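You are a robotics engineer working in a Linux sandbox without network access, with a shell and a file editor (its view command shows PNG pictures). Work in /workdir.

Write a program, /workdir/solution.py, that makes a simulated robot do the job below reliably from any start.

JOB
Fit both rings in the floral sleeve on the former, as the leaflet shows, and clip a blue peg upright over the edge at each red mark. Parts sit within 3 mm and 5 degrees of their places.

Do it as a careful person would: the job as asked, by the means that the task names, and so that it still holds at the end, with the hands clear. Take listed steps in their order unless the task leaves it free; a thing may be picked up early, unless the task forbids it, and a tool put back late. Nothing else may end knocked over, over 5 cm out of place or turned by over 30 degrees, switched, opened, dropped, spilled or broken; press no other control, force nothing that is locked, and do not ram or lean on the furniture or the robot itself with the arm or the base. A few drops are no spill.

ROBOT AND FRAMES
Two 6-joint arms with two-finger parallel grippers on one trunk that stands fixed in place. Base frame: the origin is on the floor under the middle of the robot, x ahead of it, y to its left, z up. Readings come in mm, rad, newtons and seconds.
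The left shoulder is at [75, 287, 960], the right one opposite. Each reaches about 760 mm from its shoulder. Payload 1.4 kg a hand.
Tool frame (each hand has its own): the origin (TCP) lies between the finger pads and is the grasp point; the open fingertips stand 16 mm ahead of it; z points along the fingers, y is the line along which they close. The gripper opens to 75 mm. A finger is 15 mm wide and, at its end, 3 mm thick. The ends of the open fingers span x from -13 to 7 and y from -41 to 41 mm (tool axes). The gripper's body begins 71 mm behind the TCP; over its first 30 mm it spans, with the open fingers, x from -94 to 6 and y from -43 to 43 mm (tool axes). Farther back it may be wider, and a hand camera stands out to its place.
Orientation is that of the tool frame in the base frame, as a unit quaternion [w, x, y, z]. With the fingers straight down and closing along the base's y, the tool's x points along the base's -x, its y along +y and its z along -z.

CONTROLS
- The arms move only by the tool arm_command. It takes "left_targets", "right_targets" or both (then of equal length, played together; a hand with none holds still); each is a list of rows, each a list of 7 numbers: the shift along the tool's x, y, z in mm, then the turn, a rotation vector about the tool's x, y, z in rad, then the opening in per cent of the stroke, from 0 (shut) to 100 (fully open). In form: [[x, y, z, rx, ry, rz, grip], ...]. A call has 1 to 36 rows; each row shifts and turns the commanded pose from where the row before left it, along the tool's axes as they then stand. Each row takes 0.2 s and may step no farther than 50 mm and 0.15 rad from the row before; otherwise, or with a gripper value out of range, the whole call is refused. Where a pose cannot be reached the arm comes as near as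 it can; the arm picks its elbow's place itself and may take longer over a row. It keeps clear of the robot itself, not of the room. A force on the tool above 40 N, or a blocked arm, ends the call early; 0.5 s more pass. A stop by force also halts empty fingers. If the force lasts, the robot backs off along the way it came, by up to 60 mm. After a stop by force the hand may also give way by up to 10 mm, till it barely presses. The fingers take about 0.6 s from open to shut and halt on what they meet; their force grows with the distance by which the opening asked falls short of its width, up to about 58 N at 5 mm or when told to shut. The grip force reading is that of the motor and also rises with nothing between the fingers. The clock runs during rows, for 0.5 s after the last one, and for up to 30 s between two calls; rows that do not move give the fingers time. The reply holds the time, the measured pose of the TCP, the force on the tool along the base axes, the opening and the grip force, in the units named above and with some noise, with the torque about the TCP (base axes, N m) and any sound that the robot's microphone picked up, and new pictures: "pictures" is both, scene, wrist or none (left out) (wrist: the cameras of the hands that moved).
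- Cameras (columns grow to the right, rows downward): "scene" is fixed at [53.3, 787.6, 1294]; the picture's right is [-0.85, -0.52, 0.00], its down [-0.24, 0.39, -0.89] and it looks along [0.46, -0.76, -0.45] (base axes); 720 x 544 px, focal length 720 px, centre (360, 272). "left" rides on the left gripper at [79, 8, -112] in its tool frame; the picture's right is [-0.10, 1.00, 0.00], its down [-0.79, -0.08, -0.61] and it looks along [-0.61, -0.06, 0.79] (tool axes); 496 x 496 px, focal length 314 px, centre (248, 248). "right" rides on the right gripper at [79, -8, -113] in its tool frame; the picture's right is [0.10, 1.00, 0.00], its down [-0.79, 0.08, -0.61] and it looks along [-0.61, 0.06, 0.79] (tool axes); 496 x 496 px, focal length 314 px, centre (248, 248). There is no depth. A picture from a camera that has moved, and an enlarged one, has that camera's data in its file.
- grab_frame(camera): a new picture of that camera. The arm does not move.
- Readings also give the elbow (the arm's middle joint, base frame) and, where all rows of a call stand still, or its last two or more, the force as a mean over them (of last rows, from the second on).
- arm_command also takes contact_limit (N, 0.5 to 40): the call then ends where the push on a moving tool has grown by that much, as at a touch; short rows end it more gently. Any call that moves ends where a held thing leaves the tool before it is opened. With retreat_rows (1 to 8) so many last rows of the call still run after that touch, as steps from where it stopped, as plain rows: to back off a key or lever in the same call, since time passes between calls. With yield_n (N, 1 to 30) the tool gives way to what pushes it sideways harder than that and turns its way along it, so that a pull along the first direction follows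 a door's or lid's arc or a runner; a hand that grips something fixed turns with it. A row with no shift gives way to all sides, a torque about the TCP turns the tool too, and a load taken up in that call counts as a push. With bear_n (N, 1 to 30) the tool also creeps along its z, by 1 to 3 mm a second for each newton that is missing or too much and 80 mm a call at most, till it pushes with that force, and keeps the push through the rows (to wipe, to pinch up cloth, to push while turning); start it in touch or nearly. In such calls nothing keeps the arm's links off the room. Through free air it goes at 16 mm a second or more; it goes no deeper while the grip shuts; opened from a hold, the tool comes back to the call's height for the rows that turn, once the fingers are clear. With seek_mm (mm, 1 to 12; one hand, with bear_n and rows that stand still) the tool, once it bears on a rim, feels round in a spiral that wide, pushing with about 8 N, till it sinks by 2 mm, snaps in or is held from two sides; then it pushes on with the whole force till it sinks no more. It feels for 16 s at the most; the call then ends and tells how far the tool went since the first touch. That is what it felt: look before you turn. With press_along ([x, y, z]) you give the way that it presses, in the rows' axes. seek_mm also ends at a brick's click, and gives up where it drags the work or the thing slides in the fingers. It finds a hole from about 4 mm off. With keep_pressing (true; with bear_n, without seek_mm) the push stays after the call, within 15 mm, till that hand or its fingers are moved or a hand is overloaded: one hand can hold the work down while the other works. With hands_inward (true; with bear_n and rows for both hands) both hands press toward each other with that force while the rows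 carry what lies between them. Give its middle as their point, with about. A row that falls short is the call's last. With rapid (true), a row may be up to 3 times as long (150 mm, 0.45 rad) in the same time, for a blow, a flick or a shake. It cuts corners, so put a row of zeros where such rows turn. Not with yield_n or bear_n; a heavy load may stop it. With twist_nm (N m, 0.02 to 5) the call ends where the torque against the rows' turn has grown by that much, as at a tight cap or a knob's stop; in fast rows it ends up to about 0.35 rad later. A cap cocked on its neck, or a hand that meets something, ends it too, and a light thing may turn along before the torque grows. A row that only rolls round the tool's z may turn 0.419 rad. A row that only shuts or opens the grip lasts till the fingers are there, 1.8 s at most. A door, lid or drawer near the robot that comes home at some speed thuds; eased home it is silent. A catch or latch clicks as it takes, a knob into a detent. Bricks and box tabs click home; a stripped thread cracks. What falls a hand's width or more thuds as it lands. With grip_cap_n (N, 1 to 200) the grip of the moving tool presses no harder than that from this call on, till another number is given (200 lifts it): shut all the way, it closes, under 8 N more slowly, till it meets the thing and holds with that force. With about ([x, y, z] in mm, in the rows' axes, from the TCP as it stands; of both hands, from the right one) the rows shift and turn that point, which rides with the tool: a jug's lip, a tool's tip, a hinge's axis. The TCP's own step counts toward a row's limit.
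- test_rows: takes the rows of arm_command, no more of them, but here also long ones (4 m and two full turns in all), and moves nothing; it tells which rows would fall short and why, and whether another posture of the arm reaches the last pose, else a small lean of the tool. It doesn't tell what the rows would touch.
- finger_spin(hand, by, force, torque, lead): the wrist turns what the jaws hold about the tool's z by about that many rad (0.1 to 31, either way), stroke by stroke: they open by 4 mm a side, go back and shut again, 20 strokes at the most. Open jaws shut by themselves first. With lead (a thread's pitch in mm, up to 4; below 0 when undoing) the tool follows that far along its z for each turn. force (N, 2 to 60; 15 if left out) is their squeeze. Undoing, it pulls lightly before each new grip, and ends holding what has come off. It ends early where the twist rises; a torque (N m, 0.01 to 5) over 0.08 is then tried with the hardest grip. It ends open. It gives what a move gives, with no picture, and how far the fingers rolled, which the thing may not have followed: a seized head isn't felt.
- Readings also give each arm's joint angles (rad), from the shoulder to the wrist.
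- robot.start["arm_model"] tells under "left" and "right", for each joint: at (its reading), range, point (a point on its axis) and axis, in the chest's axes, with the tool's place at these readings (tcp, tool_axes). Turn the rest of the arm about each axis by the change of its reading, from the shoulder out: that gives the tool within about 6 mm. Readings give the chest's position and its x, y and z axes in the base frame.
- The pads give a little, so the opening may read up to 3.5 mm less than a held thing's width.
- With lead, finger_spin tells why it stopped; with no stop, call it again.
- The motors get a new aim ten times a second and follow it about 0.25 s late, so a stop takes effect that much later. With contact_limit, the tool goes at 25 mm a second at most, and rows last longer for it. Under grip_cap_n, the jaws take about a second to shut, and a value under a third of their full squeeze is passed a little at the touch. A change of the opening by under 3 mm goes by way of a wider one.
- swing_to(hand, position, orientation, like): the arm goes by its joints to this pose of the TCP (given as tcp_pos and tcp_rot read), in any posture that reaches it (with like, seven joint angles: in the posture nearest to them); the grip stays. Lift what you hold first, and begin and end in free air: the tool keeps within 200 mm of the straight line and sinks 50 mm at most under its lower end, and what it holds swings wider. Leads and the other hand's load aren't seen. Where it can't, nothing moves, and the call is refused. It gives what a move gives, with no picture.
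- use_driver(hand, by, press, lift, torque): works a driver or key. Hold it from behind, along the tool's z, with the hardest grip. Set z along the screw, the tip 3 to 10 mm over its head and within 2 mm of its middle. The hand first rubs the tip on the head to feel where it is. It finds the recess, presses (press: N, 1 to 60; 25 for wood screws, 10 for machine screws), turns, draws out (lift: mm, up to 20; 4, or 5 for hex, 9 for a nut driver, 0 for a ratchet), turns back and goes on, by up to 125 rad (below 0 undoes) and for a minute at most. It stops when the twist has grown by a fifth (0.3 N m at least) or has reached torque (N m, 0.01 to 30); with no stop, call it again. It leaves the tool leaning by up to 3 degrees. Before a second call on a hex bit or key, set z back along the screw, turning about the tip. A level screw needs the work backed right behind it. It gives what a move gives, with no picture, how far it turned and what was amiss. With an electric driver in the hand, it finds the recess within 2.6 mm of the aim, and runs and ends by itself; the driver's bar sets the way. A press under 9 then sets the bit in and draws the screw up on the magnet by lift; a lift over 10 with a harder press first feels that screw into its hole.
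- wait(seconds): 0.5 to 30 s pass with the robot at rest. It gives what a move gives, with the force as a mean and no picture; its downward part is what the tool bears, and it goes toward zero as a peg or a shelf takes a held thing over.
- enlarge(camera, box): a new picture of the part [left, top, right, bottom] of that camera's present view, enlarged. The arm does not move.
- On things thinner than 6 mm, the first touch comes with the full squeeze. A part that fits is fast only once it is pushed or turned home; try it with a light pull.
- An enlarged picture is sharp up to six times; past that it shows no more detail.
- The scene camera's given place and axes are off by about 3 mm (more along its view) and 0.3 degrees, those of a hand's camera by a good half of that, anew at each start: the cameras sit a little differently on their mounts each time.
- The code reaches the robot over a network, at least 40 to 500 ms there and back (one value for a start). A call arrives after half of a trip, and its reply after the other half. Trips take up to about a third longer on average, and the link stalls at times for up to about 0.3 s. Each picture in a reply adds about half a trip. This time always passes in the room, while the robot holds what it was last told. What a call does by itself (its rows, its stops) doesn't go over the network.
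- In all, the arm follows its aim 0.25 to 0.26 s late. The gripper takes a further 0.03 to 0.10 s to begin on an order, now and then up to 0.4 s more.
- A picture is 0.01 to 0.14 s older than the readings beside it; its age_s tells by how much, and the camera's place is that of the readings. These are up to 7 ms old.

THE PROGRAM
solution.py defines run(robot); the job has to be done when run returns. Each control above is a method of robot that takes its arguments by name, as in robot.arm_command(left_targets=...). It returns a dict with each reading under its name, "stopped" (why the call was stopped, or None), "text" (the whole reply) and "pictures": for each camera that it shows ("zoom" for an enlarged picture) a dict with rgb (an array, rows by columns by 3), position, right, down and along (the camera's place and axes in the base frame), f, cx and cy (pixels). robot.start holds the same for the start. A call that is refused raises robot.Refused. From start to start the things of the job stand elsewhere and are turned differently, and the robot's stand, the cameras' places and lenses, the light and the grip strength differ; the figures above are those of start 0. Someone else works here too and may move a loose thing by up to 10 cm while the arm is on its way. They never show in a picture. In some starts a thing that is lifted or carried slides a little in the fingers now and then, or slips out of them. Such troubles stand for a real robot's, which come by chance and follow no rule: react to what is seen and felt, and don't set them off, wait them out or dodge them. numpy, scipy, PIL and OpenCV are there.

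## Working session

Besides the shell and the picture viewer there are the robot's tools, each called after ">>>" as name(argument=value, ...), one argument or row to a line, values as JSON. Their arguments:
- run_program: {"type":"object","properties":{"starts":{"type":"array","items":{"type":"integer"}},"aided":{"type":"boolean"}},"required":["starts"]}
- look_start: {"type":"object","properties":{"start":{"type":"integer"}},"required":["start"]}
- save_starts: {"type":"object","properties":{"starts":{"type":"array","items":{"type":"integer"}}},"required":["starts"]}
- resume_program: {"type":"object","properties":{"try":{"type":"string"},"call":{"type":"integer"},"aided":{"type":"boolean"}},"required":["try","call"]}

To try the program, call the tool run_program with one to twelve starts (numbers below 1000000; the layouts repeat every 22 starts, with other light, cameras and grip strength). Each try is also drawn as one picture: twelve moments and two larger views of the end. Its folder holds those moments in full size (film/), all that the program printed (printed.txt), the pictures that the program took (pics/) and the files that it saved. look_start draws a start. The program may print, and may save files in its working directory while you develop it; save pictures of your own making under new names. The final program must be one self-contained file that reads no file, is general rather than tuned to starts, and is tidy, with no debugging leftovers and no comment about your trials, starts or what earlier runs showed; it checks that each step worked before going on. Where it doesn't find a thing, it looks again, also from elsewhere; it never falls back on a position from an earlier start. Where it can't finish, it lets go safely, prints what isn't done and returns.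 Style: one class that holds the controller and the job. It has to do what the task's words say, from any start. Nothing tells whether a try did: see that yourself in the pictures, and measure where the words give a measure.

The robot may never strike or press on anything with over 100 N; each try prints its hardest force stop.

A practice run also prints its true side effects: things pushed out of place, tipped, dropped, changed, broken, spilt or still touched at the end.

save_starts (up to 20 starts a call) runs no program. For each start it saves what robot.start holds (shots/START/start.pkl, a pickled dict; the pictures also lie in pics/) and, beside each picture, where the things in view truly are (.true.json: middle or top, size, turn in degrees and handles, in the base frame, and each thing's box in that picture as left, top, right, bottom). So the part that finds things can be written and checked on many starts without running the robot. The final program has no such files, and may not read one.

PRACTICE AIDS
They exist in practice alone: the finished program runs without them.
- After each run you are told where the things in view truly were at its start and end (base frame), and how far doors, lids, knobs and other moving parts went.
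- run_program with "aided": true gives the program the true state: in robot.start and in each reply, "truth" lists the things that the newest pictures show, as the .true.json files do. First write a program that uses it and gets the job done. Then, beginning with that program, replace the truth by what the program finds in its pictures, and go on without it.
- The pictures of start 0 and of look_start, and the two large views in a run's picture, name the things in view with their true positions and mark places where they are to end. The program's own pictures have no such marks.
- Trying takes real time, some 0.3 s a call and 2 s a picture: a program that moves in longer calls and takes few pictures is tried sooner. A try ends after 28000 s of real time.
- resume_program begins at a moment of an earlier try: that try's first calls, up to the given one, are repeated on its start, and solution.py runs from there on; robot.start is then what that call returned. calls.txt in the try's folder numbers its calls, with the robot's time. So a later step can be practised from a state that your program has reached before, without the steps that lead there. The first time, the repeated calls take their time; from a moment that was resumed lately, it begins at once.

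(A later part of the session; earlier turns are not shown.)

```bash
            link = self.kinship(self.stacked([here]), arm.stack)
            unsure = unsure - link @ arm.precision @ link.T
        lever = carry(point - self.truly(hand, here)[:3, 3])
        return lever @ unsure @ lever.T

    def solve(self, hand, goal, rounds=2):
        """Joint readings at which the tool truly stands at the goal, with the reach and joint room to spare."""
        chain = self.arms[hand].chain
        read = goal
        for _ in range(rounds):
            here = self.posture(hand, inverse(chain, self.board @ read)[0], np.zeros(6))
            read = goal @ inv(self.truly(hand, here)) @ here.pose
        return inverse(chain, self.board @ read)

    # ------------------------------------------------------------ planning

    def shoulder(self, hand):
        return apply(inv(self.board), self.arms[hand].chain.points[0])

    def reaches(self, hand, *goals, spare=9.0):
        for goal in goals:
            _, reach, room = self.solve(hand, goal, 1)
            if reach < spare or room < spare / 200:
                return False
        return True

    def leaned(self, hand, goal, pivot):
        """The goal, with the fingers tipped up about the pivot no more than the arm's reach asks for."""
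        for extra in np.arange(0, 20, 1.0) * DEG:
            result = about(pivot, -goal[:3, 1] * extra) @ goal
            if self.reaches(hand, result, spare=7):
                return result
        raise Trouble('a place is out of reach')

    def clearance(self, hand, tool, width, *touched):
        """How near the hand comes there to the table and to the things that it is not meant to touch."""
        camera = self.arms[hand].mount[:3, 3] + list(product((-11, 11), repeat=3))
        points = apply(tool, np.r_[hand_points(width), camera])
        return min([points[:, 2].min() + 12] + [gap(item, points) for name, item in self.world.items()
                                                 if name not in touched])

    def vantage(self, hand, target, aside=0.0, distance=330.0, dip=40 * DEG):
        """A pose from which the hand's camera sees the target, below its fingers."""
        heading = bearing(target - self.shoulder(hand)) + aside
        axes = tool_axes(heading, 65 * DEG - dip)
        for far in np.arange(distance, 700, 15):
            eye = target + far * (np.sin(dip) * Z - np.cos(dip) * spoke(heading))
            goal = pose(eye - axes @ self.arms[hand].mount[:3, 3], axes)
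            if self.reaches(hand, goal, spare=20):
                return goal
        raise Trouble('no place to look from')

    # ------------------------------------------------------------ moving

    def send(self, hand, aims, rest=0, **options):
        """Commands these joint angles, a row or more each, then rests for some rows."""
        arm = self.arms[hand]
        rows, aims, last = [], list(aims), forward(arm.chain, arm.aim)[0]
        while aims:
            here = forward(arm.chain, aims[0])[0]
            step = inv(last) @ here
            row = np.r_[step[:3, 3], rotvec(step[:3, :3]), arm.grip]
            if np.linalg.norm(row[:3]) > 49 or np.linalg.norm(row[3:6]) > 0.148:
                aims.insert(0, (arm.aim + aims[0]) / 2)
            else:
                rows.append(row)
                last, arm.aim = here, aims.pop(0)
        rows += [np.r_[np.zeros(6), arm.grip]] * rest
        for part in np.array_split(np.array(rows), (len(rows) + 35) // 36):
            reply = self.note(self.robot.arm_command(**{hand + '_targets': part.tolist()}, **options))
            if reply['stopped']:
                self.debug('STOP', reply['text'])
                self.swing(hand, arm.q)
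                raise Trouble(f'the {hand} arm was stopped: {reply["stopped"]}')

    def swing(self, hand, q):
        """Goes to these joint angles by swing_to, which also fixes what the arm is commanded to."""
        arm = self.arms[hand]
        goal = forward(arm.chain, q)[0]
        x, y, z, w = Rotation.from_matrix(goal[:3, :3]).as_quat()
        self.note(self.robot.swing_to(hand=hand, position=goal[:3, 3].tolist(), orientation=[w, x, y, z],
                                      like=np.insert(q, 2, 0.0).tolist()))
        arm.aim = q

    def follow(self, hand, way_points, pace, rest=0):
        """Runs through joint way points, leading each joint by its friction; pace is mm a row."""
        arm = self.arms[hand]
        began, last, lead, aims = arm.q, arm.q, arm.aim - arm.q, []
        for q in way_points:
            change = q - last
            going = np.abs(change) > 0.3e-3
            arm.way = np.where(going, np.sign(change), arm.way)
            lead = np.where(going, arm.lag[np.arange(6), (change > 0).astype(int)], lead)
            count = int(np.linalg.norm((forward(arm.chain, q)[1] @ change)[:3]) / pace * 0.9) + 1
            aims += [np.clip(last + change * (k + 1) / count + lead, *arm.chain.limits.T) for k in range(count)]
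            last = q
        self.send(hand, aims, rest)
        return arm.q - began

    def go(self, hand, *goals, pace=42.0):
        """Moves along straight lines through the goals."""
        last, way_points = self.tool(hand), []
        for goal in goals:
            step = offset(goal, last)
            count = int(max(np.linalg.norm(step[:3]) / 42, np.linalg.norm(step[3:]) / 0.125)) + 1
            way_points += [self.solve(hand, nudge(last, step * (k + 1) / count))[0] for k in range(count)]
            last = goal
        self.debug_go(hand, goals)
        self.follow(hand, way_points, pace)

    def rise(self, hand, height, pace=12.0):
        """Moves straight up or down with the three joints that work in the arm's upright plane."""
        arm = self.arms[hand]
        tool = self.tool(hand)
        heights = np.linspace(0, height, int(abs(height) / pace) + 2)
        qs = np.array([self.solve(hand, raised(tool, h))[0] for h in heights])
        self.follow(hand, arm.q + (qs[1:] - qs[0]) * [0, 1, 1, 1, 0, 0], pace)

    def settle(self, hand, goal, within, point=(0, 0, 0), axes=np.eye(3), tries=5):
        """Brings a point of the tool to its goal by small moves of few joints; within is a spread along the axes."""
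        arm = self.arms[hand]
        scale = np.kron(np.eye(2), axes.T) / within[:, None]
        for attempt in range(tries + 1):
            tool = self.tool(hand)
            error = scale @ offset(goal @ pose(point), tool @ pose(point))
            if np.abs(error).max() < 1 or attempt == tries:
                self.debug_settled(hand, attempt, error * within)
                return np.abs(error).max() < 1
            rates = scale @ carry(tool[:3, :3] @ point) @ self.posture(hand, arm.q).jacobian
            options = []
            for used in JOINT_SETS:
                change = np.zeros(6)
                a = rates[:, used]
                change[used] = np.linalg.solve(a.T @ a + np.eye(used.sum()) / 0.1 ** 2, a.T @ error)
                rough = ROUGHNESS * used * np.where(change * arm.way < 0, 0.5, 0.35)
                options.append((((error - rates @ change) ** 2).sum() + ((rates * rough) ** 2).sum(), change))
            change = min(options, key=lambda option: option[0])[1]
            change += PLAY * (np.sign(change) - arm.play) * (change != 0) * [1, 0, 0, 0, 0, 0]
            done = self.follow(hand, [arm.q + change], pace=8.0)
            side = (np.arange(6), (change > 0).astype(int))
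            short = np.clip(change - done, -4e-3, 4e-3) * (np.abs(change) > 0.3e-3)
            arm.lag[side] = np.clip(arm.lag[side] + 0.4 * short, -2.2 * FRICTION, 2.2 * FRICTION)
            self.debug_settle(hand, error, change, done)

    def set_grip(self, hand, width, **options):
        self.arms[hand].grip = float(np.clip(100 * width / STROKE, 0, 100))
        self.send(hand, [], 1, **options)

    # ------------------------------------------------------------ looking

    def snap(self, hand, point=None, size=None):
        """A new picture of that hand's camera; with a point, enlarged to show that size around it."""
        if point is None:
            return make_view(self.note(self.robot.grab_frame(camera=hand))['pictures'][hand])
        arm = self.arms[hand]
        camera = self.tool(hand) @ arm.mount
        half = np.clip(arm.lens.f * size / 2 / apply(inv(camera), point)[2], arm.lens.size.min() / 12, arm.lens.size.min() / 2)
        middle = np.clip(project(arm.lens, camera, point), half, arm.lens.size - half)
        box = [int(n) for n in np.r_[middle - half, middle + half]]
        return make_view(self.note(self.robot.enlarge(camera=hand, box=box))['pictures']['zoom'])

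    def camera(self, hand):
        """That hand's camera as expected, with what rides in front of it."""
        arm = self.arms[hand]
        place = self.tool(hand) @ arm.mount
        screens = [thing(hand_solids(self.width(hand)), np.eye(4))] + [arm.load] * (arm.held is not None)
        return Rec(pose=place, doubt=self.tool_doubt(hand, place[:3, 3]) + doubt(0.5, 0.15),
                   screens=[reframed(s, inv(arm.mount)) for s in screens])

    def carried(self, hand):
        """What that hand holds, in the board's frame."""
        return reframed(self.arms[hand].load, self.tool(hand))

    def match(self, hand, view, camera, things):
        """Fits the named things to a picture; the other things only hide."""
        screens = [item for name, item in self.world.items() if name not in things]
        screens.append(thing(hand_solids(self.width(other(hand)) + 2), self.tool(other(hand))))
        result = fit(view, camera, list(things.values()), screens)
        result.things = dict(zip(things, result.things))
        return result

    def look(self, hand, point=None, size=None, view=None):
        """Takes a picture and learns from it where the hands, the things and what is held truly are."""
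        arm = self.arms[hand]
        view = view or self.snap(hand, point, size)
        things = {name: moved(item, item.pose, item.doubt + item.slack) for name, item in self.world.items()}
        result = self.match(hand, view, self.camera(hand), things)
        self.debug_look(hand, view, result)
        result.view, result.good = view, result.score > 0.42
        if result.good:
            self.learn(hand, result.camera.pose @ inv(arm.mount), result.camera.pose[:3, 3], result.camera.doubt)
        for name, item in result.things.items():
            if result.good and found(item, 0.55):
                self.world[name] = item
            else:
                self.world[name].seen, self.world[name].share = item.seen, item.share * result.good
        result.camera.doubt = np.zeros((6, 6))
        result.camera.screens = result.camera.screens[:1]
        for holder in HANDS:
            if self.arms[holder].held is not None and (result.good or holder == hand):
                self.track(holder, hand, result)
        return result

    def track(self, holder, hand, result):
        """Finds what a hand holds in a picture, and shares out the news between the hand's pose and its hold."""
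        arm = self.arms[holder]
        load = self.carried(holder)
        load.doubt = load.doubt + load.slack
        if holder == hand:
            camera = moved(result.camera, self.tool(hand) @ arm.mount)
            before = load.doubt
        else:
            camera = result.camera
            before = load.doubt + self.tool_doubt(holder, load.pose[:3, 3]) + doubt(0.2, 0.1)
        outcome = self.match(hand, result.view, camera, {'load': moved(load, load.pose, before)})
        self.debug_look(hand, result.view, outcome, load)
        seen = outcome.things['load']
        if found(seen, 0.55):
            if holder != hand:
                self.learn(holder, seen.pose @ inv(arm.load.pose), seen.pose[:3, 3], seen.doubt + load.doubt)
                gain = load.doubt @ np.linalg.inv(before)
                seen.doubt = load.doubt - gain @ (before - seen.doubt) @ gain.T
            arm.load = reframed(seen, inv(self.tool(holder)))
        arm.load.seen, arm.load.share = seen.seen, seen.share

    def calibrate_camera(self, hand, view):
        """Finds where the camera sits on its mount from the open fingers in its picture."""
        arm = self.arms[hand]
        camera = Rec(pose=arm.mount, doubt=doubt(2.5, 0), screens=[])
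        result = fit(view, camera, [thing(finger_contours(self.width(hand)), np.eye(4))])
        self.debug('mount', hand, result.camera.pose[:3, 3], arm.mount[:3, 3], result.score)
        if found(result.things[0]):
            arm.mount = result.camera.pose
        return found(result.things[0])
E
cat > job.py <<'E'

    # ------------------------------------------------------------ finding things

    def furnish(self):
        """The kit as it is laid out on its board."""
        flat = doubt([0.3, 0.3, 0], [0, 0, 0.2])
        self.world = {'board': thing(board_solids(), np.eye(4)),
                      'former': thing(former_solids(), np.eye(4), doubt([0.5, 0.5, 0], [0, 0, 1]), flat),
                      'plain': thing(ring_solids(False), pose(PLAIN_REST), doubt([1, 1, 0], 0), flat),
                      'spoked': thing(ring_solids(True), pose(SPOKED_REST), doubt([1, 1, 0], [0, 0, 1]), flat)}
        self.world.update({slot: thing(peg_solids(PEG_ON_RAIL), racked_peg(slot)) for slot in range(9)})

    def board_from(self, hand, view):
        """Looks for the board in a picture, beginning at its row of blue pegs."""
        arm = self.arms[hand]
        eye = forward(arm.chain, arm.q)[0] @ arm.mount
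        rack = np.mean(PEG_SLOTS, 0)
        for pixels in blue_patches(view):
            points = cast(view, eye, pixels, BOARD_HEIGHT + rack[2])
            along = np.linalg.eigh(np.cov(points[:, :2].T))[1][:, 1]
            ends = np.percentile(points[:, :2] @ along, [1, 99])
            if not 150 < ends[1] - ends[0] < 450:
                continue
            middle = points.mean(0) + np.r_[along, 0] * (ends.mean() - points.mean(0)[:2] @ along)
            facing = wrap(bearing(along) + np.pi / 2, np.pi)
            for yaw in facing + np.array([0, -7, 7, 180]) * DEG:
                place = inv(pose(middle, yaw=yaw) @ pose(-rack)) @ eye
                lever = carry(place[:3, 3] - rack)
                camera = Rec(pose=place, doubt=lever @ doubt(12, 3) @ lever.T, screens=self.camera(hand).screens)
                result = fit(view, camera, list(self.world.values()))
                self.debug_look(hand, view, result)
                if found(result.things[0], 0.72, 200) and found(result.things[1], 0.8, 150):
                    yaw = yaw_of(eye @ inv(result.camera.pose))
                    self.board = pose(eye[:3, 3], yaw=yaw) @ pose(-result.camera.pose[:3, 3])
                    self.learn(hand, result.camera.pose @ inv(arm.mount), result.camera.pose[:3, 3], result.camera.doubt)
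                    return True
        return False

    def register(self, hand):
        """Ties the second arm's readings to the board; its first picture may lie far from where it is expected."""
        arm = self.arms[hand]
        for aside, distance in ((0, 480), (-15, 420), (15, 520)):
            self.go(hand, self.vantage(hand, np.array([-40, 0, 40.0]), aside * DEG, distance))
            view, camera = self.snap(hand), self.camera(hand)
            for pan, nod in sorted(product((0, -6, 6), (0, -6, 6)), key=np.linalg.norm):
                seed = moved(camera, camera.pose @ pose(axes=turn(np.array([nod, pan, 0]) * DEG)))
                result = self.match(hand, view, seed, self.world)
                self.debug_look(hand, view, result)
                if found(result.things['board'], 0.72, 150) and found(result.things['former'], 0.8, 200):
                    self.learn(hand, result.camera.pose @ inv(arm.mount), result.camera.pose[:3, 3], result.camera.doubt)
                    return view
        raise Trouble(f'the {hand} camera does not find the board')

    def survey(self):
        """Finds the board, and ties both arms to it."""
        def scan(hand, y, heading):
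            place = pose([330, y, BOARD_HEIGHT + 280], tool_axes(heading * DEG, 15 * DEG))
            self.swing(hand, inverse(self.arms[hand].chain, place)[0])
            return self.snap(hand)

        self.furnish()
        calibrated = self.calibrate_camera('left', scan('left', 330, 0))
        for y, heading in ((-300, 10), (-340, 25), (-380, -5), (-200, 25), (-200, -15)):
            view = scan('right', y, heading)
            self.calibrate_camera('right', view)
            if self.board_from('right', view):
                break
        else:
            raise Trouble('the board is not found')
        view = self.register('left')
        if not calibrated:
            self.calibrate_camera('left', view)
        self.world['sleeve'] = thing(sleeve_solids(), pose([0, 190, 0]), doubt([3, 3, 0], 0), doubt([0.3, 0.3, 0], 0))
        self.locate('left', 'sleeve')

    def sweep(self, hand, name, sight, radius):
        """Searches a picture for a thing that is not where it was, within that radius."""
        item = self.world[name]
        grid = np.array(list(product(np.arange(-radius, radius + 1, 45.0), repeat=2)))
        best = None
        for x, y in grid[np.argsort(np.linalg.norm(grid, axis=1))]:
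            height, unsure = (0, doubt([18, 18, 0], 0)) if name == 'sleeve' else (9, doubt([18, 18, 6], [3, 3, 0]))
            place = item.pose[:3, 3] * [1, 1, 0] + [x, y, height]
            if np.hypot(x, y) > radius + 15 or np.hypot(*place[:2]) < 90:
                continue
            for yaw in np.array([0, 40, 80] if name == 'spoked' else [0]) * DEG:
                seed = moved(item, pose(place, yaw=yaw_of(item.pose) + yaw), unsure + doubt(0, [0, 0, 10 * (name == 'spoked')]))
                trial = self.match(hand, sight.view, sight.camera, {name: seed})
                if found(trial.things[name], 0.7, 100) and (best is None or trial.score > best.score):
                    best = trial
            if best and best.things[name].share > 0.93:
                break
        if best:
            self.debug_look(hand, sight.view, best)
            self.world[name] = best.things[name]
        return best is not None

    def locate(self, hand, name):
        """Looks at a loose thing, and for it if it has been moved."""
        for aside, distance, radius in ((0, 400, 135), (20, 470, 180), (-20, 520, 270)):
            target = self.world[name].pose[:3, 3] * [1, 1, 0] + Z * 40
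            self.go(hand, self.vantage(hand, target, aside * DEG, distance, 45 * DEG))
            sight = self.look(hand)
            if sight.good and (found(self.world[name], 0.85, 100) or self.sweep(hand, name, sight, radius)):
                return
        raise Trouble(f'the {NAMES[name]} is not found')

    # ------------------------------------------------------------ picking up and setting down

    def take(self, hand, name, grasp, width):
        """Comes down on a thing from above, looks whether it is still there, and shuts the fingers on it."""
        arm = self.arms[hand]
        arm.grip = 100 * width / STROKE
        before = self.world[name].pose
        self.go(hand, raised(grasp, max(self.tool(hand)[2, 3] - grasp[2, 3] - 60, 130)), raised(grasp, 55))
        for height in (22, 0):
            self.look(hand)
            item = self.world[name]
            if not found(item, 0.62) or np.linalg.norm(item.pose[:3, 3] - before[:3, 3]) > 8:
                self.go(hand, raised(grasp, 130))
                raise Trouble(f'the {NAMES[name]} has moved')
            goal = raised(pose(item.pose[:3, 3] - before[:3, 3]) @ grasp, height)
            if height:
                self.go(hand, goal, pace=20)
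        self.settle(hand, raised(goal, 18), spread([2, 1.5, 6], 2), CORNER, tool_axes(bearing(goal[:3, 1]) - np.pi / 2, 0))
        self.rise(hand, goal[2, 3] - self.tool(hand)[2, 3] + 1)
        self.settle(hand, goal, spread([2, 1.5, 1], 1.5), CORNER, tool_axes(bearing(goal[:3, 1]) - np.pi / 2, 0), tries=3)
        self.set_grip(hand, 0)
        self.debug('grip', self.width(hand), self.readings[hand + '_finger_force'])
        tool = self.tool(hand)
        sideways = ((apply(tool, CORNER) - apply(goal, CORNER)) @ tool[:3, 1]) * tool[:3, 1]
        item = self.world.pop(name)
        arm.held, arm.load = name, reframed(moved(item, pose(sideways) @ item.pose), inv(tool))
        arm.load.slack = doubt(0.3, 0.3)
        self.unsure_hold(hand)

    def unsure_hold(self, hand, shift=1.0, turn_deg=3.0):
        """Allows for the held thing having slid or turned between the finger tips."""
        load = self.arms[hand].load
        lever = carry(load.pose[:3, 3] - CORNER)
        load.doubt = lever @ doubt(shift, turn_deg) @ lever.T

    def let_go(self, hand, width):
        arm = self.arms[hand]
        name, item = arm.held, self.carried(hand)
        self.set_grip(hand, width)
        self.world[name], arm.held, arm.load = item, None, None

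    def holding(self, hand, place):
        """The tool's pose that puts a round thing that it holds upright there, without turning it round."""
        load = self.carried(hand)
        upright = turn(np.cross(load.pose[:3, 2], Z)) @ load.pose[:3, :3]
        return pose(place, upright) @ inv(self.arms[hand].load.pose)

    def watch(self, hand, point, size, own=True):
        """Looks at what the hand holds with the other hand's camera and with its own."""
        load, sightings = self.arms[hand].held, []
        for eye in [hand] * own + [other(hand)]:
            self.look(eye, *((None, None) if eye == hand else (point, size)))
            sightings.append(found(self.arms[hand].load, 0.55))
        if not any(sightings):
            raise Trouble(f'the {NAMES.get(load, "peg")} is not in the fingers')

    def rim_plan(self, hand, name, radius, height, depth, lowest, steepest):
        """A pinch on a round thing's edge, and the heading with which it can be brought down on the former."""
        facing = bearing(-self.shoulder(hand))
        tilts = np.arange(30, 80, 2) * DEG
        options = [(next((t for t in tilts if self.reaches(hand, rim_pinch(radius, lowest + height, depth, h, -1, t), spare=14)), 9), h)
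                   for h in facing - np.array([35, 30, 25, 20]) * DEG]
        need, heading = min(options)
        place = self.world[name].pose
        best = None
        for tilt in np.arange(min(need, steepest), steepest + 1e-3, 3 * DEG):
            for aside in np.array([0, -12, 12, -24, 24, -36, -48, -60]) * DEG:
                toward = bearing(place[:3, 3] - self.shoulder(hand)) - yaw_of(place)
                grasp = place @ rim_pinch(radius, height, depth, toward - 12 * DEG + aside, -1, tilt)
                if self.reaches(hand, grasp, raised(grasp, 55)):
                    room = min(self.clearance(hand, grasp, 22, name), 6)
                    if best is None or room > best[0] + 0.5:
                        best = room, grasp, tilt
            if best and best[0] >= 6:
                break
        if best is None or best[0] < 0.5:
            raise Trouble(f'the {NAMES[name]} cannot be reached')
        self.debug('plan', name, need / DEG, heading / DEG, best[0], best[2] / DEG)
        return best[1], heading

    def lower_round(self, hand, heading, height):
        """Carries the held ring or sleeve over the former's posts and down round them to that height."""
        arm = self.arms[hand]

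        def stage(z, pitch):
            tool = self.holding(hand, self.world['former'].pose[:3, 3] + Z * z)
            tool = about(self.world['former'].pose[:3, 3], Z * wrap(heading + np.pi / 2 - bearing(tool[:3, 1]))) @ tool
            return self.leaned(hand, tool, apply(tool, arm.load.pose[:3, 3]))

        above = POST_TOP + 35
        start = self.carried(hand).pose[:3, 3]
        self.rise(hand, 25)
        self.go(hand, self.leaned(hand, raised(self.tool(hand), above - start[2] - 25), start + Z * above), stage(above, 0))
        self.unsure_hold(hand, 1.5, 5)
        self.watch(hand, np.array([0, 0, 150.0]), 420)
        self.go(hand, stage(above - 15, 0), stage(100, 0), stage(height + 12, 0), pace=25)
        for attempt in range(5):
            self.watch(hand, np.array([0, 0, 60.0]), 260, own=attempt == 0)
            goal = stage(height, 0)
            error = offset(goal @ arm.load.pose, self.carried(hand).pose)
            self.debug('lower', error[:3], error[3:] / DEG)
            if np.hypot(*error[:2]) < 1.3 and abs(error[2]) < 2 and np.hypot(*error[3:5]) < 1 * DEG:
                break
            self.settle(hand, goal, spread([0.7, 0.7, 1.2], [0.6, 0.6, 3]), arm.load.pose[:3, 3])

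    # ------------------------------------------------------------ the rings and the sleeve

    def on_former(self, name, height):
        """How far a thing lies from its place on the former, and how far it leans."""
        place = self.world[name].pose
        error = place[:3, 3] - self.world['former'].pose[:3, 3] - Z * height
        self.debug('placed', name, error, lean_of(place) / DEG, self.world[name].seen, self.world[name].share)
        return np.hypot(*error[:2]), error[2], lean_of(place)

    def fit_plain_ring(self):
        self.go('right', self.vantage('right', Z * 80, 28 * DEG, 420))
        self.look('right')
        self.locate('left', 'plain')
        grasp, heading = self.rim_plan('left', 'plain', RING, 0, 5, STEP_TOP + 7, 58 * DEG)
        self.take('left', 'plain', grasp, 22)
        self.lower_round('left', heading, STEP_TOP + 7.5)
        self.let_go('left', 9)
        self.go('left', self.leaned('left', raised(self.tool('left'), 140), self.tool('left')[:3, 3] + Z * 140), pace=30)
        self.world['plain'] = moved(self.world['plain'], raised(self.world['former'].pose, LEDGE + WIRE + 1), doubt([1, 1, 2], [1.5, 1.5, 0]))
        self.look('right', Z * 30, 220)
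        self.on_former('plain', LEDGE + WIRE)

    def fit_sleeve(self):
        self.locate('left', 'sleeve')
        grasp, heading = self.rim_plan('left', 'sleeve', SLEEVE - 0.3, SLEEVE_HEIGHT, 8, LEDGE + 10, 72 * DEG)
        self.take('left', 'sleeve', grasp, 16)
        self.lower_round('left', heading, LEDGE + 9)
        self.rise('left', LEDGE - 3 - self.carried('left').pose[2, 3], pace=4)
        self.watch('left', Z * 70, 260, own=False)
        self.let_go('left', 12)
        self.rise('left', 25)
        self.world['sleeve'].doubt = doubt([1, 1, 1], [1, 1, 0])
        self.look('right', Z * 70, 260)
        self.on_former('sleeve', LEDGE)

    def fit_spoked_ring(self):
        hand = 'right'
        arm = self.arms[hand]
        self.go('left', self.vantage('left', Z * RIM, -8 * DEG, 400, 36 * DEG))
        self.look('left')
        self.locate(hand, 'spoked')
        rest, seat = self.world['spoked'].pose, raised(self.world['former'].pose, SEAT)
        seat = seat @ pose(yaw=120 * DEG * round((yaw_of(rest) - yaw_of(seat)) / (120 * DEG)))
        facing = bearing(-self.shoulder(hand)) - yaw_of(seat)
        holds = (pinch(Z * 3.0, facing + aside * DEG, tilt * DEG) for tilt in range(25, 63) for aside in (-5, 0, -10, -15))
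        hold = next((h for h in holds if self.reaches(hand, rest @ h, raised(seat @ h, 10))
                     and self.clearance(hand, rest @ h, 54, 'spoked') > 1), None)
        if hold is None:
            raise Trouble('the spoked ring cannot be brought to the former')
        self.debug('hold', np.arccos(-hold[2, 2]) / DEG, self.clearance(hand, rest @ hold, 54, 'spoked'))
        self.take(hand, 'spoked', rest @ hold, 54)

        def stage(z):
            middle = (self.world['former'].pose[:3, 3] + apply(self.world['sleeve'].pose, Z * SLEEVE_HEIGHT)) / 2
            place = pose([*middle[:2], SEAT + z], seat[:3, :3])
            return self.leaned(hand, place @ inv(arm.load.pose), place[:3, 3])

        self.rise(hand, 25)
        self.go(hand, raised(self.tool(hand), SEAT + 25 - rest[2, 3]), stage(45), stage(24))
        self.unsure_hold(hand, 1.5, 3)
        for attempt in range(5):
            self.watch(hand, Z * RIM, 220, own=attempt == 0)
            error = offset(stage(12) @ arm.load.pose, self.carried(hand).pose)
            self.debug('lower', error[:3], error[3:] / DEG)
            if np.hypot(*error[:2]) < 1.2 and abs(error[2]) < 3 and np.linalg.norm(error[3:]) < 1.5 * DEG:
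                break
            self.settle(hand, stage(12), spread([0.7, 0.7, 2], 0.8), arm.load.pose[:3, 3])
        self.rise(hand, SEAT - 4 - self.carried(hand).pose[2, 3], pace=4)
        self.watch(hand, Z * RIM, 220, own=False)
        self.let_go(hand, 52)
        self.rise(hand, 30)
        self.world['spoked'].doubt = doubt(1, 1)
        self.world['sleeve'].doubt = doubt([1, 1, 0.5], [0.5, 0.5, 0])
        self.look('left', Z * RIM, 220)
        self.on_former('spoked', SEAT)
        self.on_former('sleeve', LEDGE)


NAMES = {'plain': 'plain ring', 'sleeve': 'sleeve', 'spoked': 'spoked ring'}
E
cat > dev.py <<'E'
import pickle, base64, zlib, time as _time, traceback
from PIL import Image as _Image
np.set_printoptions(precision=2, suppress=True, linewidth=220)
_n=[0]
_log=open('log.txt','w',buffering=1)
def _debug(self,*a):
    print(f'[{self.robot.count} t{self.readings.get("time_s",0):.0f}]',*[round(float(x),2) if isinstance(x,(float,np.floating)) else x for x in a],file=_log)
Job.debug=_debug
_last=[None,None]
def _debug_look(self, hand, view, result, load=None):
    if load is None or _last[0] is not view:
        _n[0]+=1; _last[0]=view; _last[1]=view.rgb.copy()
    im=_last[1]
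    if result.edges is not None:
        for p,h in zip(result.edges.pixel.round().astype(int),result.edges.hit): im[p[1],p[0]]=((0,255,0) if load is None else (255,255,0)) if h else (255,0,255)
    _Image.fromarray(im[::-1,::-1]).save(f'L{_n[0]:03d}_{hand[0]}.jpg',quality=90,subsampling=0)
    items=result.things.items() if isinstance(result.things,dict) else zip(self.world,result.things)
    e=offset(result.camera.pose@inv(self.arms[hand].mount),self.tool(hand)) if load is None else offset(result.things['load'].pose,load.pose)
    self.debug(f'  L{_n[0]}{hand[0]} sc{result.score:.2f} {e[:3].round(1)}{(e[3:]/DEG).round(1)}',' '.join(f'{k}:{t.seen}/{t.share:.2f}' for k,t in items if t.seen and (isinstance(k,str) or t.doubt.any())))
Job.debug_look=_debug_look
Job.verbose=False
def _debug_settle(self,hand,error,change,done):
    if self.verbose: self.debug('    s',error.round(1),(change*1000).round(1),(done*1000).round(1))
Job.debug_settle=_debug_settle
Job.debug_settled=lambda self,hand,n,e: self.debug('   settled',n,e[:3].round(1),(e[3:]/DEG).round(1))
def _debug_go(self,hand,goals):
    p=[self.solve(hand,g)[1:] for g in goals]
    if min(x[0] for x in p)<3 or min(x[1] for x in p)<0.0: self.debug('UNREACH',hand,np.array(p).round(2).tolist())
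Job.debug_go=_debug_go
class Counted:
    def __init__(s,robot,count=0): s._r=robot; s.count=count; s.start=robot.start; s.Refused=robot.Refused; s.truth={}
    def __getattr__(s,n):
        f=getattr(s._r,n)
        def g(*a,**k):
            s.count+=1
            return f(*a,**k)
        return g
def save(j,tag):
    d=dict(vars(j)); r=d.pop('robot'); d['readings']={k:v for k,v in d['readings'].items() if k not in('pictures','truth')}
    for a in j.arms.values(): a.lens=Rec(f=a.lens.f,centre=a.lens.centre,size=a.lens.size)
    open(f'state_{r.count}_{tag}.pkl','wb').write(pickle.dumps((r.count,d))); j.debug('=== saved',tag)
def restore(robot,blob):
    count,d=pickle.loads(zlib.decompress(base64.b64decode(blob)))
    j=Job.__new__(Job); vars(j).update(d); j.robot=Counted(robot,count); return j
def begin(robot):
    return restore(robot,STATE) if STATE else Job(Counted(robot))
E
cat > build.py <<'E'
import sys,re,base64,zlib
# usage: build.py main.py [state.pkl]
files=['vis.py','arm.py','kit.py','core.py','job.py','dev.py',sys.argv[1]]
parts=[open(f).read() for f in files]
out=parts[0]
for f,p in zip(files[1:],parts[1:]):
    p=re.sub(r'^from (vis|arm|kit|core|job) import \*\n','',p,flags=re.M)
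    out+=p if f=='job.py' else '\n\n'+p.lstrip('\n')
out+='\nSTATE=%r\n'%(base64.b64encode(zlib.compress(open(sys.argv[2],'rb').read())).decode() if len(sys.argv)>2 else '')
open('solution.py','w').write(out)
E
cat > m1.py <<'E'
def run(robot):
    j=begin(robot)
    for step in ('survey','fit_plain_ring','fit_sleeve','fit_spoked_ring'):
        getattr(j,step)(); save(j,step)
E
python3 build.py m1.py && python3 -c "import solution" && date
```

```text
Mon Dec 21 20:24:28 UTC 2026
```

>>> run_program(
  starts=[4],
)

```text
start 4: the program ran to its end; ended at 200 s after 123 calls; force stops 0; side effects: none; picture: runs/013_start4/film.png
truly, at the start (base frame, mm): plain ring middle [529.0, 285.0, 767.0], turned -90.0 degrees; floral sleeve middle [634.0, 130.0, 807.0], turned -90.0 degrees; spoked ring middle [629.0, -300.0, 773.0], turned -90.0 degrees; blue peg middle [462.0, -196.0, 806.0], turned 0.0 degrees; blue peg middle [462.0, -227.0, 806.0], turned 0.0 degrees; blue peg middle [462.0, -258.0, 806.0], turned 0.0 degrees; blue peg middle [462.0, -289.0, 806.0], turned 0.0 degrees; blue peg middle [462.0, -382.0, 806.0], turned 0.0 degrees; blue peg middle [462.0, -413.0, 806.0], turned 0.0 degrees; blue peg middle [462.0, -444.0, 806.0], turned 0.0 degrees; blue peg lever middle [454.0, -444.0, 803.0], turned to 9.7 degrees (shut 0.0, open 15.0); blue peg lever middle [454.0, -413.0, 803.0], turned to 9.7 degrees (shut 0.0, open 15.0); blue peg lever middle [454.0, -382.0, 803.0], turned to 9.7 degrees (shut 0.0, open 15.0); blue peg lever middle [454.0, -351.0, 803.0], turned to 9.7 degrees (shut 0.0, open 15.0); blue peg lever middle [454.0, -196.0, 803.0], turned to 9.7 degrees (shut 0.0, open 15.0); blue peg lever middle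 [454.0, -320.0, 803.0], turned to 9.7 degrees (shut 0.0, open 15.0)
truly, at the end (base frame, mm): plain ring middle [634.0, -60.0, 775.0], turned -146.0 degrees; floral sleeve middle [634.0, -60.0, 829.0], turned -129.0 degrees; spoked ring middle [634.0, -60.0, 888.0], turned -90.0 degrees; blue peg middle [462.0, -196.0, 806.0], turned 0.0 degrees; blue peg middle [462.0, -227.0, 806.0], turned 0.0 degrees; blue peg middle [462.0, -258.0, 806.0], turned 0.0 degrees; blue peg middle [462.0, -289.0, 806.0], turned 0.0 degrees; blue peg middle [462.0, -320.0, 806.0], turned 0.0 degrees; blue peg middle [462.0, -351.0, 806.0], turned 0.0 degrees; blue peg middle [462.0, -382.0, 806.0], turned 0.0 degrees; blue peg middle [462.0, -413.0, 806.0], turned 0.0 degrees; blue peg middle [462.0, -444.0, 806.0], turned 0.0 degrees; shade former middle [634.0, -60.0, 820.0], turned -90.0 degrees; pegging board middle [579.0, -60.0, 766.0], turned -90.0 degrees; blue peg lever middle [454.0, -196.0, 803.0], turned to 9.5 degrees (shut 0.0, open 15.0); blue peg lever middle [454.0, -227.0, 803.0], turned to 9.5 degrees (shut 0.0, open 15.0)
truly, parts that move: blue peg lever turns from 0 (shut) to 15 (open) degrees: 9.7 at the start, 9.6 to 9.7 on the way, 9.6 at the end; blue peg lever turns from 0 (shut) to 15 (open) degrees: 9.7 at the start, 9.6 to 9.7 on the way, 9.6 at the end; blue peg lever turns from 0 (shut) to 15 (open) degrees: 9.7 at the start, 9.6 to 9.7 on the way, 9.6 at the end; blue peg lever turns from 0 (shut) to 15 (open) degrees: 9.7 at the start, 9.6 to 9.7 on the way, 9.6 at the end; blue peg lever turns from 0 (shut) to 15 (open) degrees: 9.7 at the start, 9.5 to 9.7 on the way, 9.5 at the end; blue peg lever turns from 0 (shut) to 15 (open) degrees: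 9.7 at the start, 9.6 to 9.7 on the way, 9.6 at the end; blue peg lever turns from 0 (shut) to 15 (open) degrees: 9.7 at the start, 9.6 to 9.7 on the way, 9.6 at the end; blue peg lever turns from 0 (shut) to 15 (open) degrees: 9.7 at the start, 9.6 to 9.7 on the way, 9.6 at the end
```

```bash
cat /workdir/runs/013*/log.txt | cut -c1-200
```

```text
[2 t2] mount left [  79.63    8.45 -112.15] [  78.99    6.91 -112.08] 0.78
[4 t4] mount right [  78.69   -6.49 -110.51] [  80.3    -7.34 -111.69] 0.83
[4 t4]   L1r sc0.64 [-632.7   60.9 -747.5][ 1.3 -0.3  2.9] board:686/0.89 former:362/0.92 plain:103/0.85 spoked:317/0.96
[6 t10]   L2l sc0.64 [18.   2.4 -5.6][ 0.1  1.4 -2.5] board:593/0.82 former:690/0.96 spoked:289/0.96
[8 t15]   L3l sc0.79 [ 3.4 -6.2  2.1][-0.3 -0.8 -0.1] board:345/0.95 former:524/0.98 plain:162/1.00 spoked:220/1.00 sleeve:322/0.98
[8 t15] === saved survey
[10 t19]   L4r sc0.68 [  4.1 -11.1  -3.5][-0.4 -1.1 -0.2] board:388/0.81 former:723/0.96 plain:214/0.85 spoked:84/1.00 sleeve:211/0.82
[12 t23]   L5l sc0.79 [ 2.9 -1.1 -0.2][-0.1 -0.1  0.2] board:371/0.99 former:521/0.99 plain:288/1.00 sleeve:242/0.99
[12 t23] plan plain 44.0 -64.7 6 44.0
[14 t27]   L6l sc0.73 [-1.4 -0.5  0.2][-0.1  0.3 -0.1] board:154/0.98 former:271/0.84 plain:169/0.93 sleeve:150/0.99
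[16 t30]   L7l sc0.70 [-0.1 -1.  -0. ][-0.1 -0.  -0. ] board:156/0.96 former:222/0.82 plain:190/0.87 sleeve:86/0.99
[18 t34]    settled 2 [ 0.2  0.5 -0.4] [0.1 0.6 0.1]
[20 t36]    settled 1 [-0.   0.6 -0.1] [ 0.2  0.3 -0.1]
[21 t37] grip 1.8 57.5
[24 t42]   L8l sc0.62 [-1.5 -0.1 -3.3][0.6 0.4 0.4] board:323/0.84 former:296/0.84 spoked:375/0.98
[24 t42]   L8l sc0.67 [ 1.  -2.9 -0. ][-0.4  0.  -2.3] load:161/0.92
[25 t42]   L9r sc0.67 [-0.1 -0.5  0.2][-0.  0.  0.] board:224/0.83 former:676/0.91 sleeve:144/0.76
[25 t42]   L9r sc0.76 [-0.3  0.5  0.2][0.1 0.1 0.4] load:194/1.00
[27 t49]   L10l sc0.61 [ 1.6  2.1 -1.4][-0.1  0.1  0. ] board:308/0.83 former:263/0.86 spoked:234/0.89
[27 t49]   L10l sc0.74 [ 0.1  0.3 -0.3][-0.2  0.   0.1] load:123/0.90
[28 t49]   L11r sc0.61 [-0.3 -0.3  0. ][ 0. -0.  0.] board:110/0.95 former:546/0.78
[28 t49]   L11r sc0.78 [-0.1 -0.9 -0.5][ 0.2 -0.1 -0.2] load:150/0.96
[28 t49] lower [ 2.86 -4.39 -8.69] [-0.11 -0.6  -0.26]
[33 t59]    settled 5 [ 0.1 -0.2 -0.8] [0.1 0.1 0.5]
[34 t59]   L12r sc0.60 [-0.2 -0.3  0.1][0.  0.  0.1] board:109/0.91 former:523/0.77 sleeve:6/1.00
[34 t59]   L12r sc0.78 [ 0.1 -0.3  0.2][-0.1  0.1 -0. ] load:146/0.99
[34 t59] lower [-0.08  0.09 -0.94] [0.22 0.01 0.55]
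[37 t64]   L13r sc0.65 [-0.   0.3 -0.2][ 0.  0. -0.] board:113/0.92 former:676/0.76 sleeve:50/0.84 plain:217/0.99
[37 t64] placed plain [-0.52 -0.44  2.65] 0.03 217 0.99
[37 t64] === saved fit_plain_ring
[39 t69]   L14l sc0.78 [-0.6 -0.9 -0.2][-0.1  0.1 -0. ] board:344/0.96 former:704/0.97 spoked:226/0.99 sleeve:313/0.99 plain:208/0.98
[39 t69] plan sleeve 48.0 -64.7 6 48.0
[41 t73]   L15l sc0.74 [-0.2 -1.5 -0.3][ 0.1 -0.  -0.2] board:86/0.87 former:593/0.90 spoked:118/0.97 sleeve:121/0.98 plain:155/0.96
[43 t76]   L16l sc0.73 [-0.3  1.2  0.2][ 0.  -0.1  0.2] board:112/0.89 former:628/0.90 spoked:119/0.97 sleeve:129/0.95 plain:176/0.99
[44 t79]    settled 1 [-1.3 -0.5 -2.3] [-0.2 -0.4 -0.3]
[48 t84]    settled 3 [-0.3 -0.8  0.1] [-0.3  0.2 -0.2]
[49 t85] grip 0.6 55.9
[52 t90]   L17l sc0.56 [-1.4  1.2  0.8][-0.  -0.2  0.1] board:102/0.73 spoked:119/0.97
[52 t90]   L17l sc0.77 [2.1 1.3 3. ][ 0.6 -1.3  0.1] load:116/0.95
[53 t90]   L18r sc0.63 [ 0.   0.5 -0.3][0.1 0.1 0.1] board:269/0.81 former:723/0.77 plain:220/1.00
[53 t90]   L18r sc0.68 [ 1.9 -2.7 -0.4][ 0.3 -0.5 -2.1] load:130/0.88
[55 t95]   L19l sc0.60 [ 0.6  0.4 -0. ][-0.1 -0.   0.1] board:260/0.87 former:139/0.89 spoked:232/0.98
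[55 t95]   L19l sc0.77 [-0.2 -0.2  0.4][-0.1 -0.  -0. ] load:118/0.97
[56 t95]   L20r sc0.44 [-0.2  0.1  0. ][0.  0.  0.1] board:120/0.82 former:675/0.57 plain:218/0.50
[56 t95]   L20r sc0.75 [-0.5 -0.7  0.7][-0.2 -0.3 -0.1] load:249/0.94
[56 t95] lower [ 5.43 -3.98 -3.48] [-0.38 -0.81 -0.03]
[61 t104]    settled 5 [-0.1 -0.4  2.8] [-0.  -0.1 -0.4]
[62 t104]   L21r sc0.44 [-0.3  0.1  0. ][0.  0.  0.1] board:118/0.81 former:636/0.64 plain:222/0.31
[62 t104]   L21r sc0.71 [-0.7 -0.3  0.2][-0.4  0.4  0. ] load:249/0.94
[62 t104] lower [ 0.65 -0.06  2.61] [ 0.33 -0.53 -0.41]
[67 t112]    settled 5 [-1.6  1.3 -0.4] [0.4 0.3 0.3]
[68 t112]   L22r sc0.43 [-0.2  0.2 -0. ][0.  0.  0.1] board:117/0.79 former:636/0.58 plain:218/0.46
[68 t112]   L22r sc0.72 [-0.1 -0.6 -0.1][-0.2 -0.1 -0. ] load:249/0.93
[68 t112] lower [-1.41  1.98 -0.34] [0.58 0.39 0.29]
[73 t120]    settled 5 [ 0.3 -0.  -3. ] [ 0.3  0.1 -0.1]
[74 t120]   L23r sc0.46 [-0.   0.1  0. ][-0.  0.  0.] board:118/0.78 former:653/0.61 plain:218/0.52
[74 t120]   L23r sc0.73 [-0.5  0.2 -0.4][0.1 0.1 0. ] load:250/0.95
[74 t120] lower [ 0.72 -0.25 -2.59] [ 0.13 -0.01 -0.12]
[79 t127]    settled 5 [-0.1 -0.3  0.5] [ 0.3  0.3 -0. ]
[80 t127]   L24r sc0.44 [0.2 0.  0. ][ 0. -0. -0.] board:118/0.79 former:651/0.63 plain:220/0.33
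[80 t127]   L24r sc0.72 [-0.2 -1.1  0.8][-0.1  0.1 -0.1] load:248/0.96
[80 t127] lower [ 0.1   0.78 -0.37] [0.38 0.18 0.02]
[82 t131]   L25r sc0.43 [0.  0.1 0.1][-0. -0.  0.] board:111/0.82 former:644/0.65 plain:215/0.27
[82 t131]   L25r sc0.74 [-0.3  1.6  0.9][0.3 0.2 0.1] load:238/0.94
[85 t136]   L26r sc0.72 [-0.1  0.   0. ][ 0.  -0.1  0. ] board:89/0.92 former:343/0.89 plain:12/1.00 sleeve:267/0.95
[85 t136] placed sleeve [-1.3  -0.78  3.54] 0.49 267 0.95
[85 t136] === saved fit_sleeve
[87 t141]   L27l sc0.65 [ 1.9 -0.6  0.2][ 0.1  0.1 -0.2] board:547/0.88 former:428/0.97 spoked:381/0.99 plain:61/0.79 sleeve:306/0.96
[89 t145]   L28r sc0.65 [ 0.  -4.8 -0.4][-0.5  0.3 -0.5] board:416/0.85 former:355/0.91 spoked:375/0.99 plain:36/0.75 sleeve:185/0.97
[89 t145] hold 40.0 4.9
[91 t150]   L29r sc0.71 [-0.2 -2.3  0.3][ 0.  -0.3  0.1] board:210/0.85 former:65/0.94 spoked:314/0.94 sleeve:61/0.93
[93 t154]   L30r sc0.68 [-0.1 -0.  -0.5][-0.1  0.1 -0. ] board:224/0.85 former:67/0.93 spoked:363/0.91 sleeve:50/0.94
[93 t154]    settled 0 [-0.9 -0.2  1.5] [-0.  -0.   0.2]
[95 t158]    settled 1 [ 0.3  0.1 -0.5] [-0.2  0.7 -0.1]
[96 t160] grip 38.6 57.9
[99 t164]   L31r sc0.61 [ 0.1 -0.3 -0.5][-0.3 -0.4  0.3] board:17/1.00 former:254/0.77 plain:20/0.45 sleeve:174/0.88
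[99 t164]   L31r sc0.54 [-0.6 -0.4  0. ][-0.2 -0.2  0.1] load:314/0.72
[100 t164]   L32l sc0.69 [ 0.1 -0.2  0.1][-0.  -0.   0.1] board:66/0.95 former:312/0.88 plain:25/0.60 sleeve:226/0.91
[100 t164]   L32l sc0.71 [ 0.6  0.9 -0.5][ 0.   0.2 -0.2] load:283/0.92
[100 t164] lower [ 2.14  4.9  -5.21] [ 0.39 -0.43 -0.04]
[105 t175]    settled 5 [0.9 0.1 0.7] [ 0.4 -0.4  0.1]
[106 t175]   L33l sc0.69 [-0.1  0.2 -0.2][0.  0.  0.1] board:70/0.96 former:293/0.87 plain:27/0.56 sleeve:224/0.89
[106 t175]   L33l sc0.73 [ 0.5 -1.7  0.1][ 0.1 -0.1 -0.2] load:269/0.91
[106 t175] lower [0.44 1.97 0.61] [ 0.26 -0.23  0.31]
[111 t183]    settled 5 [-1.  -0.6 -7.6] [-0.5  1.2 -0.1]
[112 t183]   L34l sc0.71 [-0.   0.3  0. ][-0.  -0.   0.1] board:68/0.97 former:296/0.89 plain:27/0.67 sleeve:225/0.93
[112 t183]   L34l sc0.69 [1.5 0.  1.7][ 0.  -0.5 -0.2] load:269/0.89
[112 t183] lower [-2.48 -0.5  -9.32] [-0.55  1.63  0.07]
[117 t191]    settled 5 [1.  0.4 1.2] [ 0.3 -0.2  0.2]
[118 t191]   L35l sc0.70 [0.  0.3 0.1][-0.   0.   0.1] board:68/0.97 former:290/0.89 plain:25/0.52 sleeve:222/0.90
[118 t191]   L35l sc0.75 [-0.2  0.1 -0.2][0.  0.1 0.1] load:273/0.92
[118 t191] lower [1.09 0.36 1.36] [ 0.31 -0.33  0.1 ]
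[120 t195]   L36l sc0.69 [-0.1  0.4  0.1][-0.   0.   0.1] board:67/0.97 former:283/0.87 plain:24/0.54 sleeve:218/0.90
[120 t195]   L36l sc0.68 [-0.6 -0.4 -1.6][-0.1  0.3  0.1] load:267/0.85
[123 t199]   L37l sc0.70 [-0.   0.5  0.1][-0.   0.   0.1] board:66/0.97 former:299/0.87 plain:25/0.48 sleeve:230/0.93 spoked:339/0.88
[123 t199] placed spoked [-0.16  0.24  2.14] 0.11 339 0.88
[123 t199] placed sleeve [-1.17  1.99  2.79] 0.6 230 0.93
[123 t199] === saved fit_spoked_ring
```

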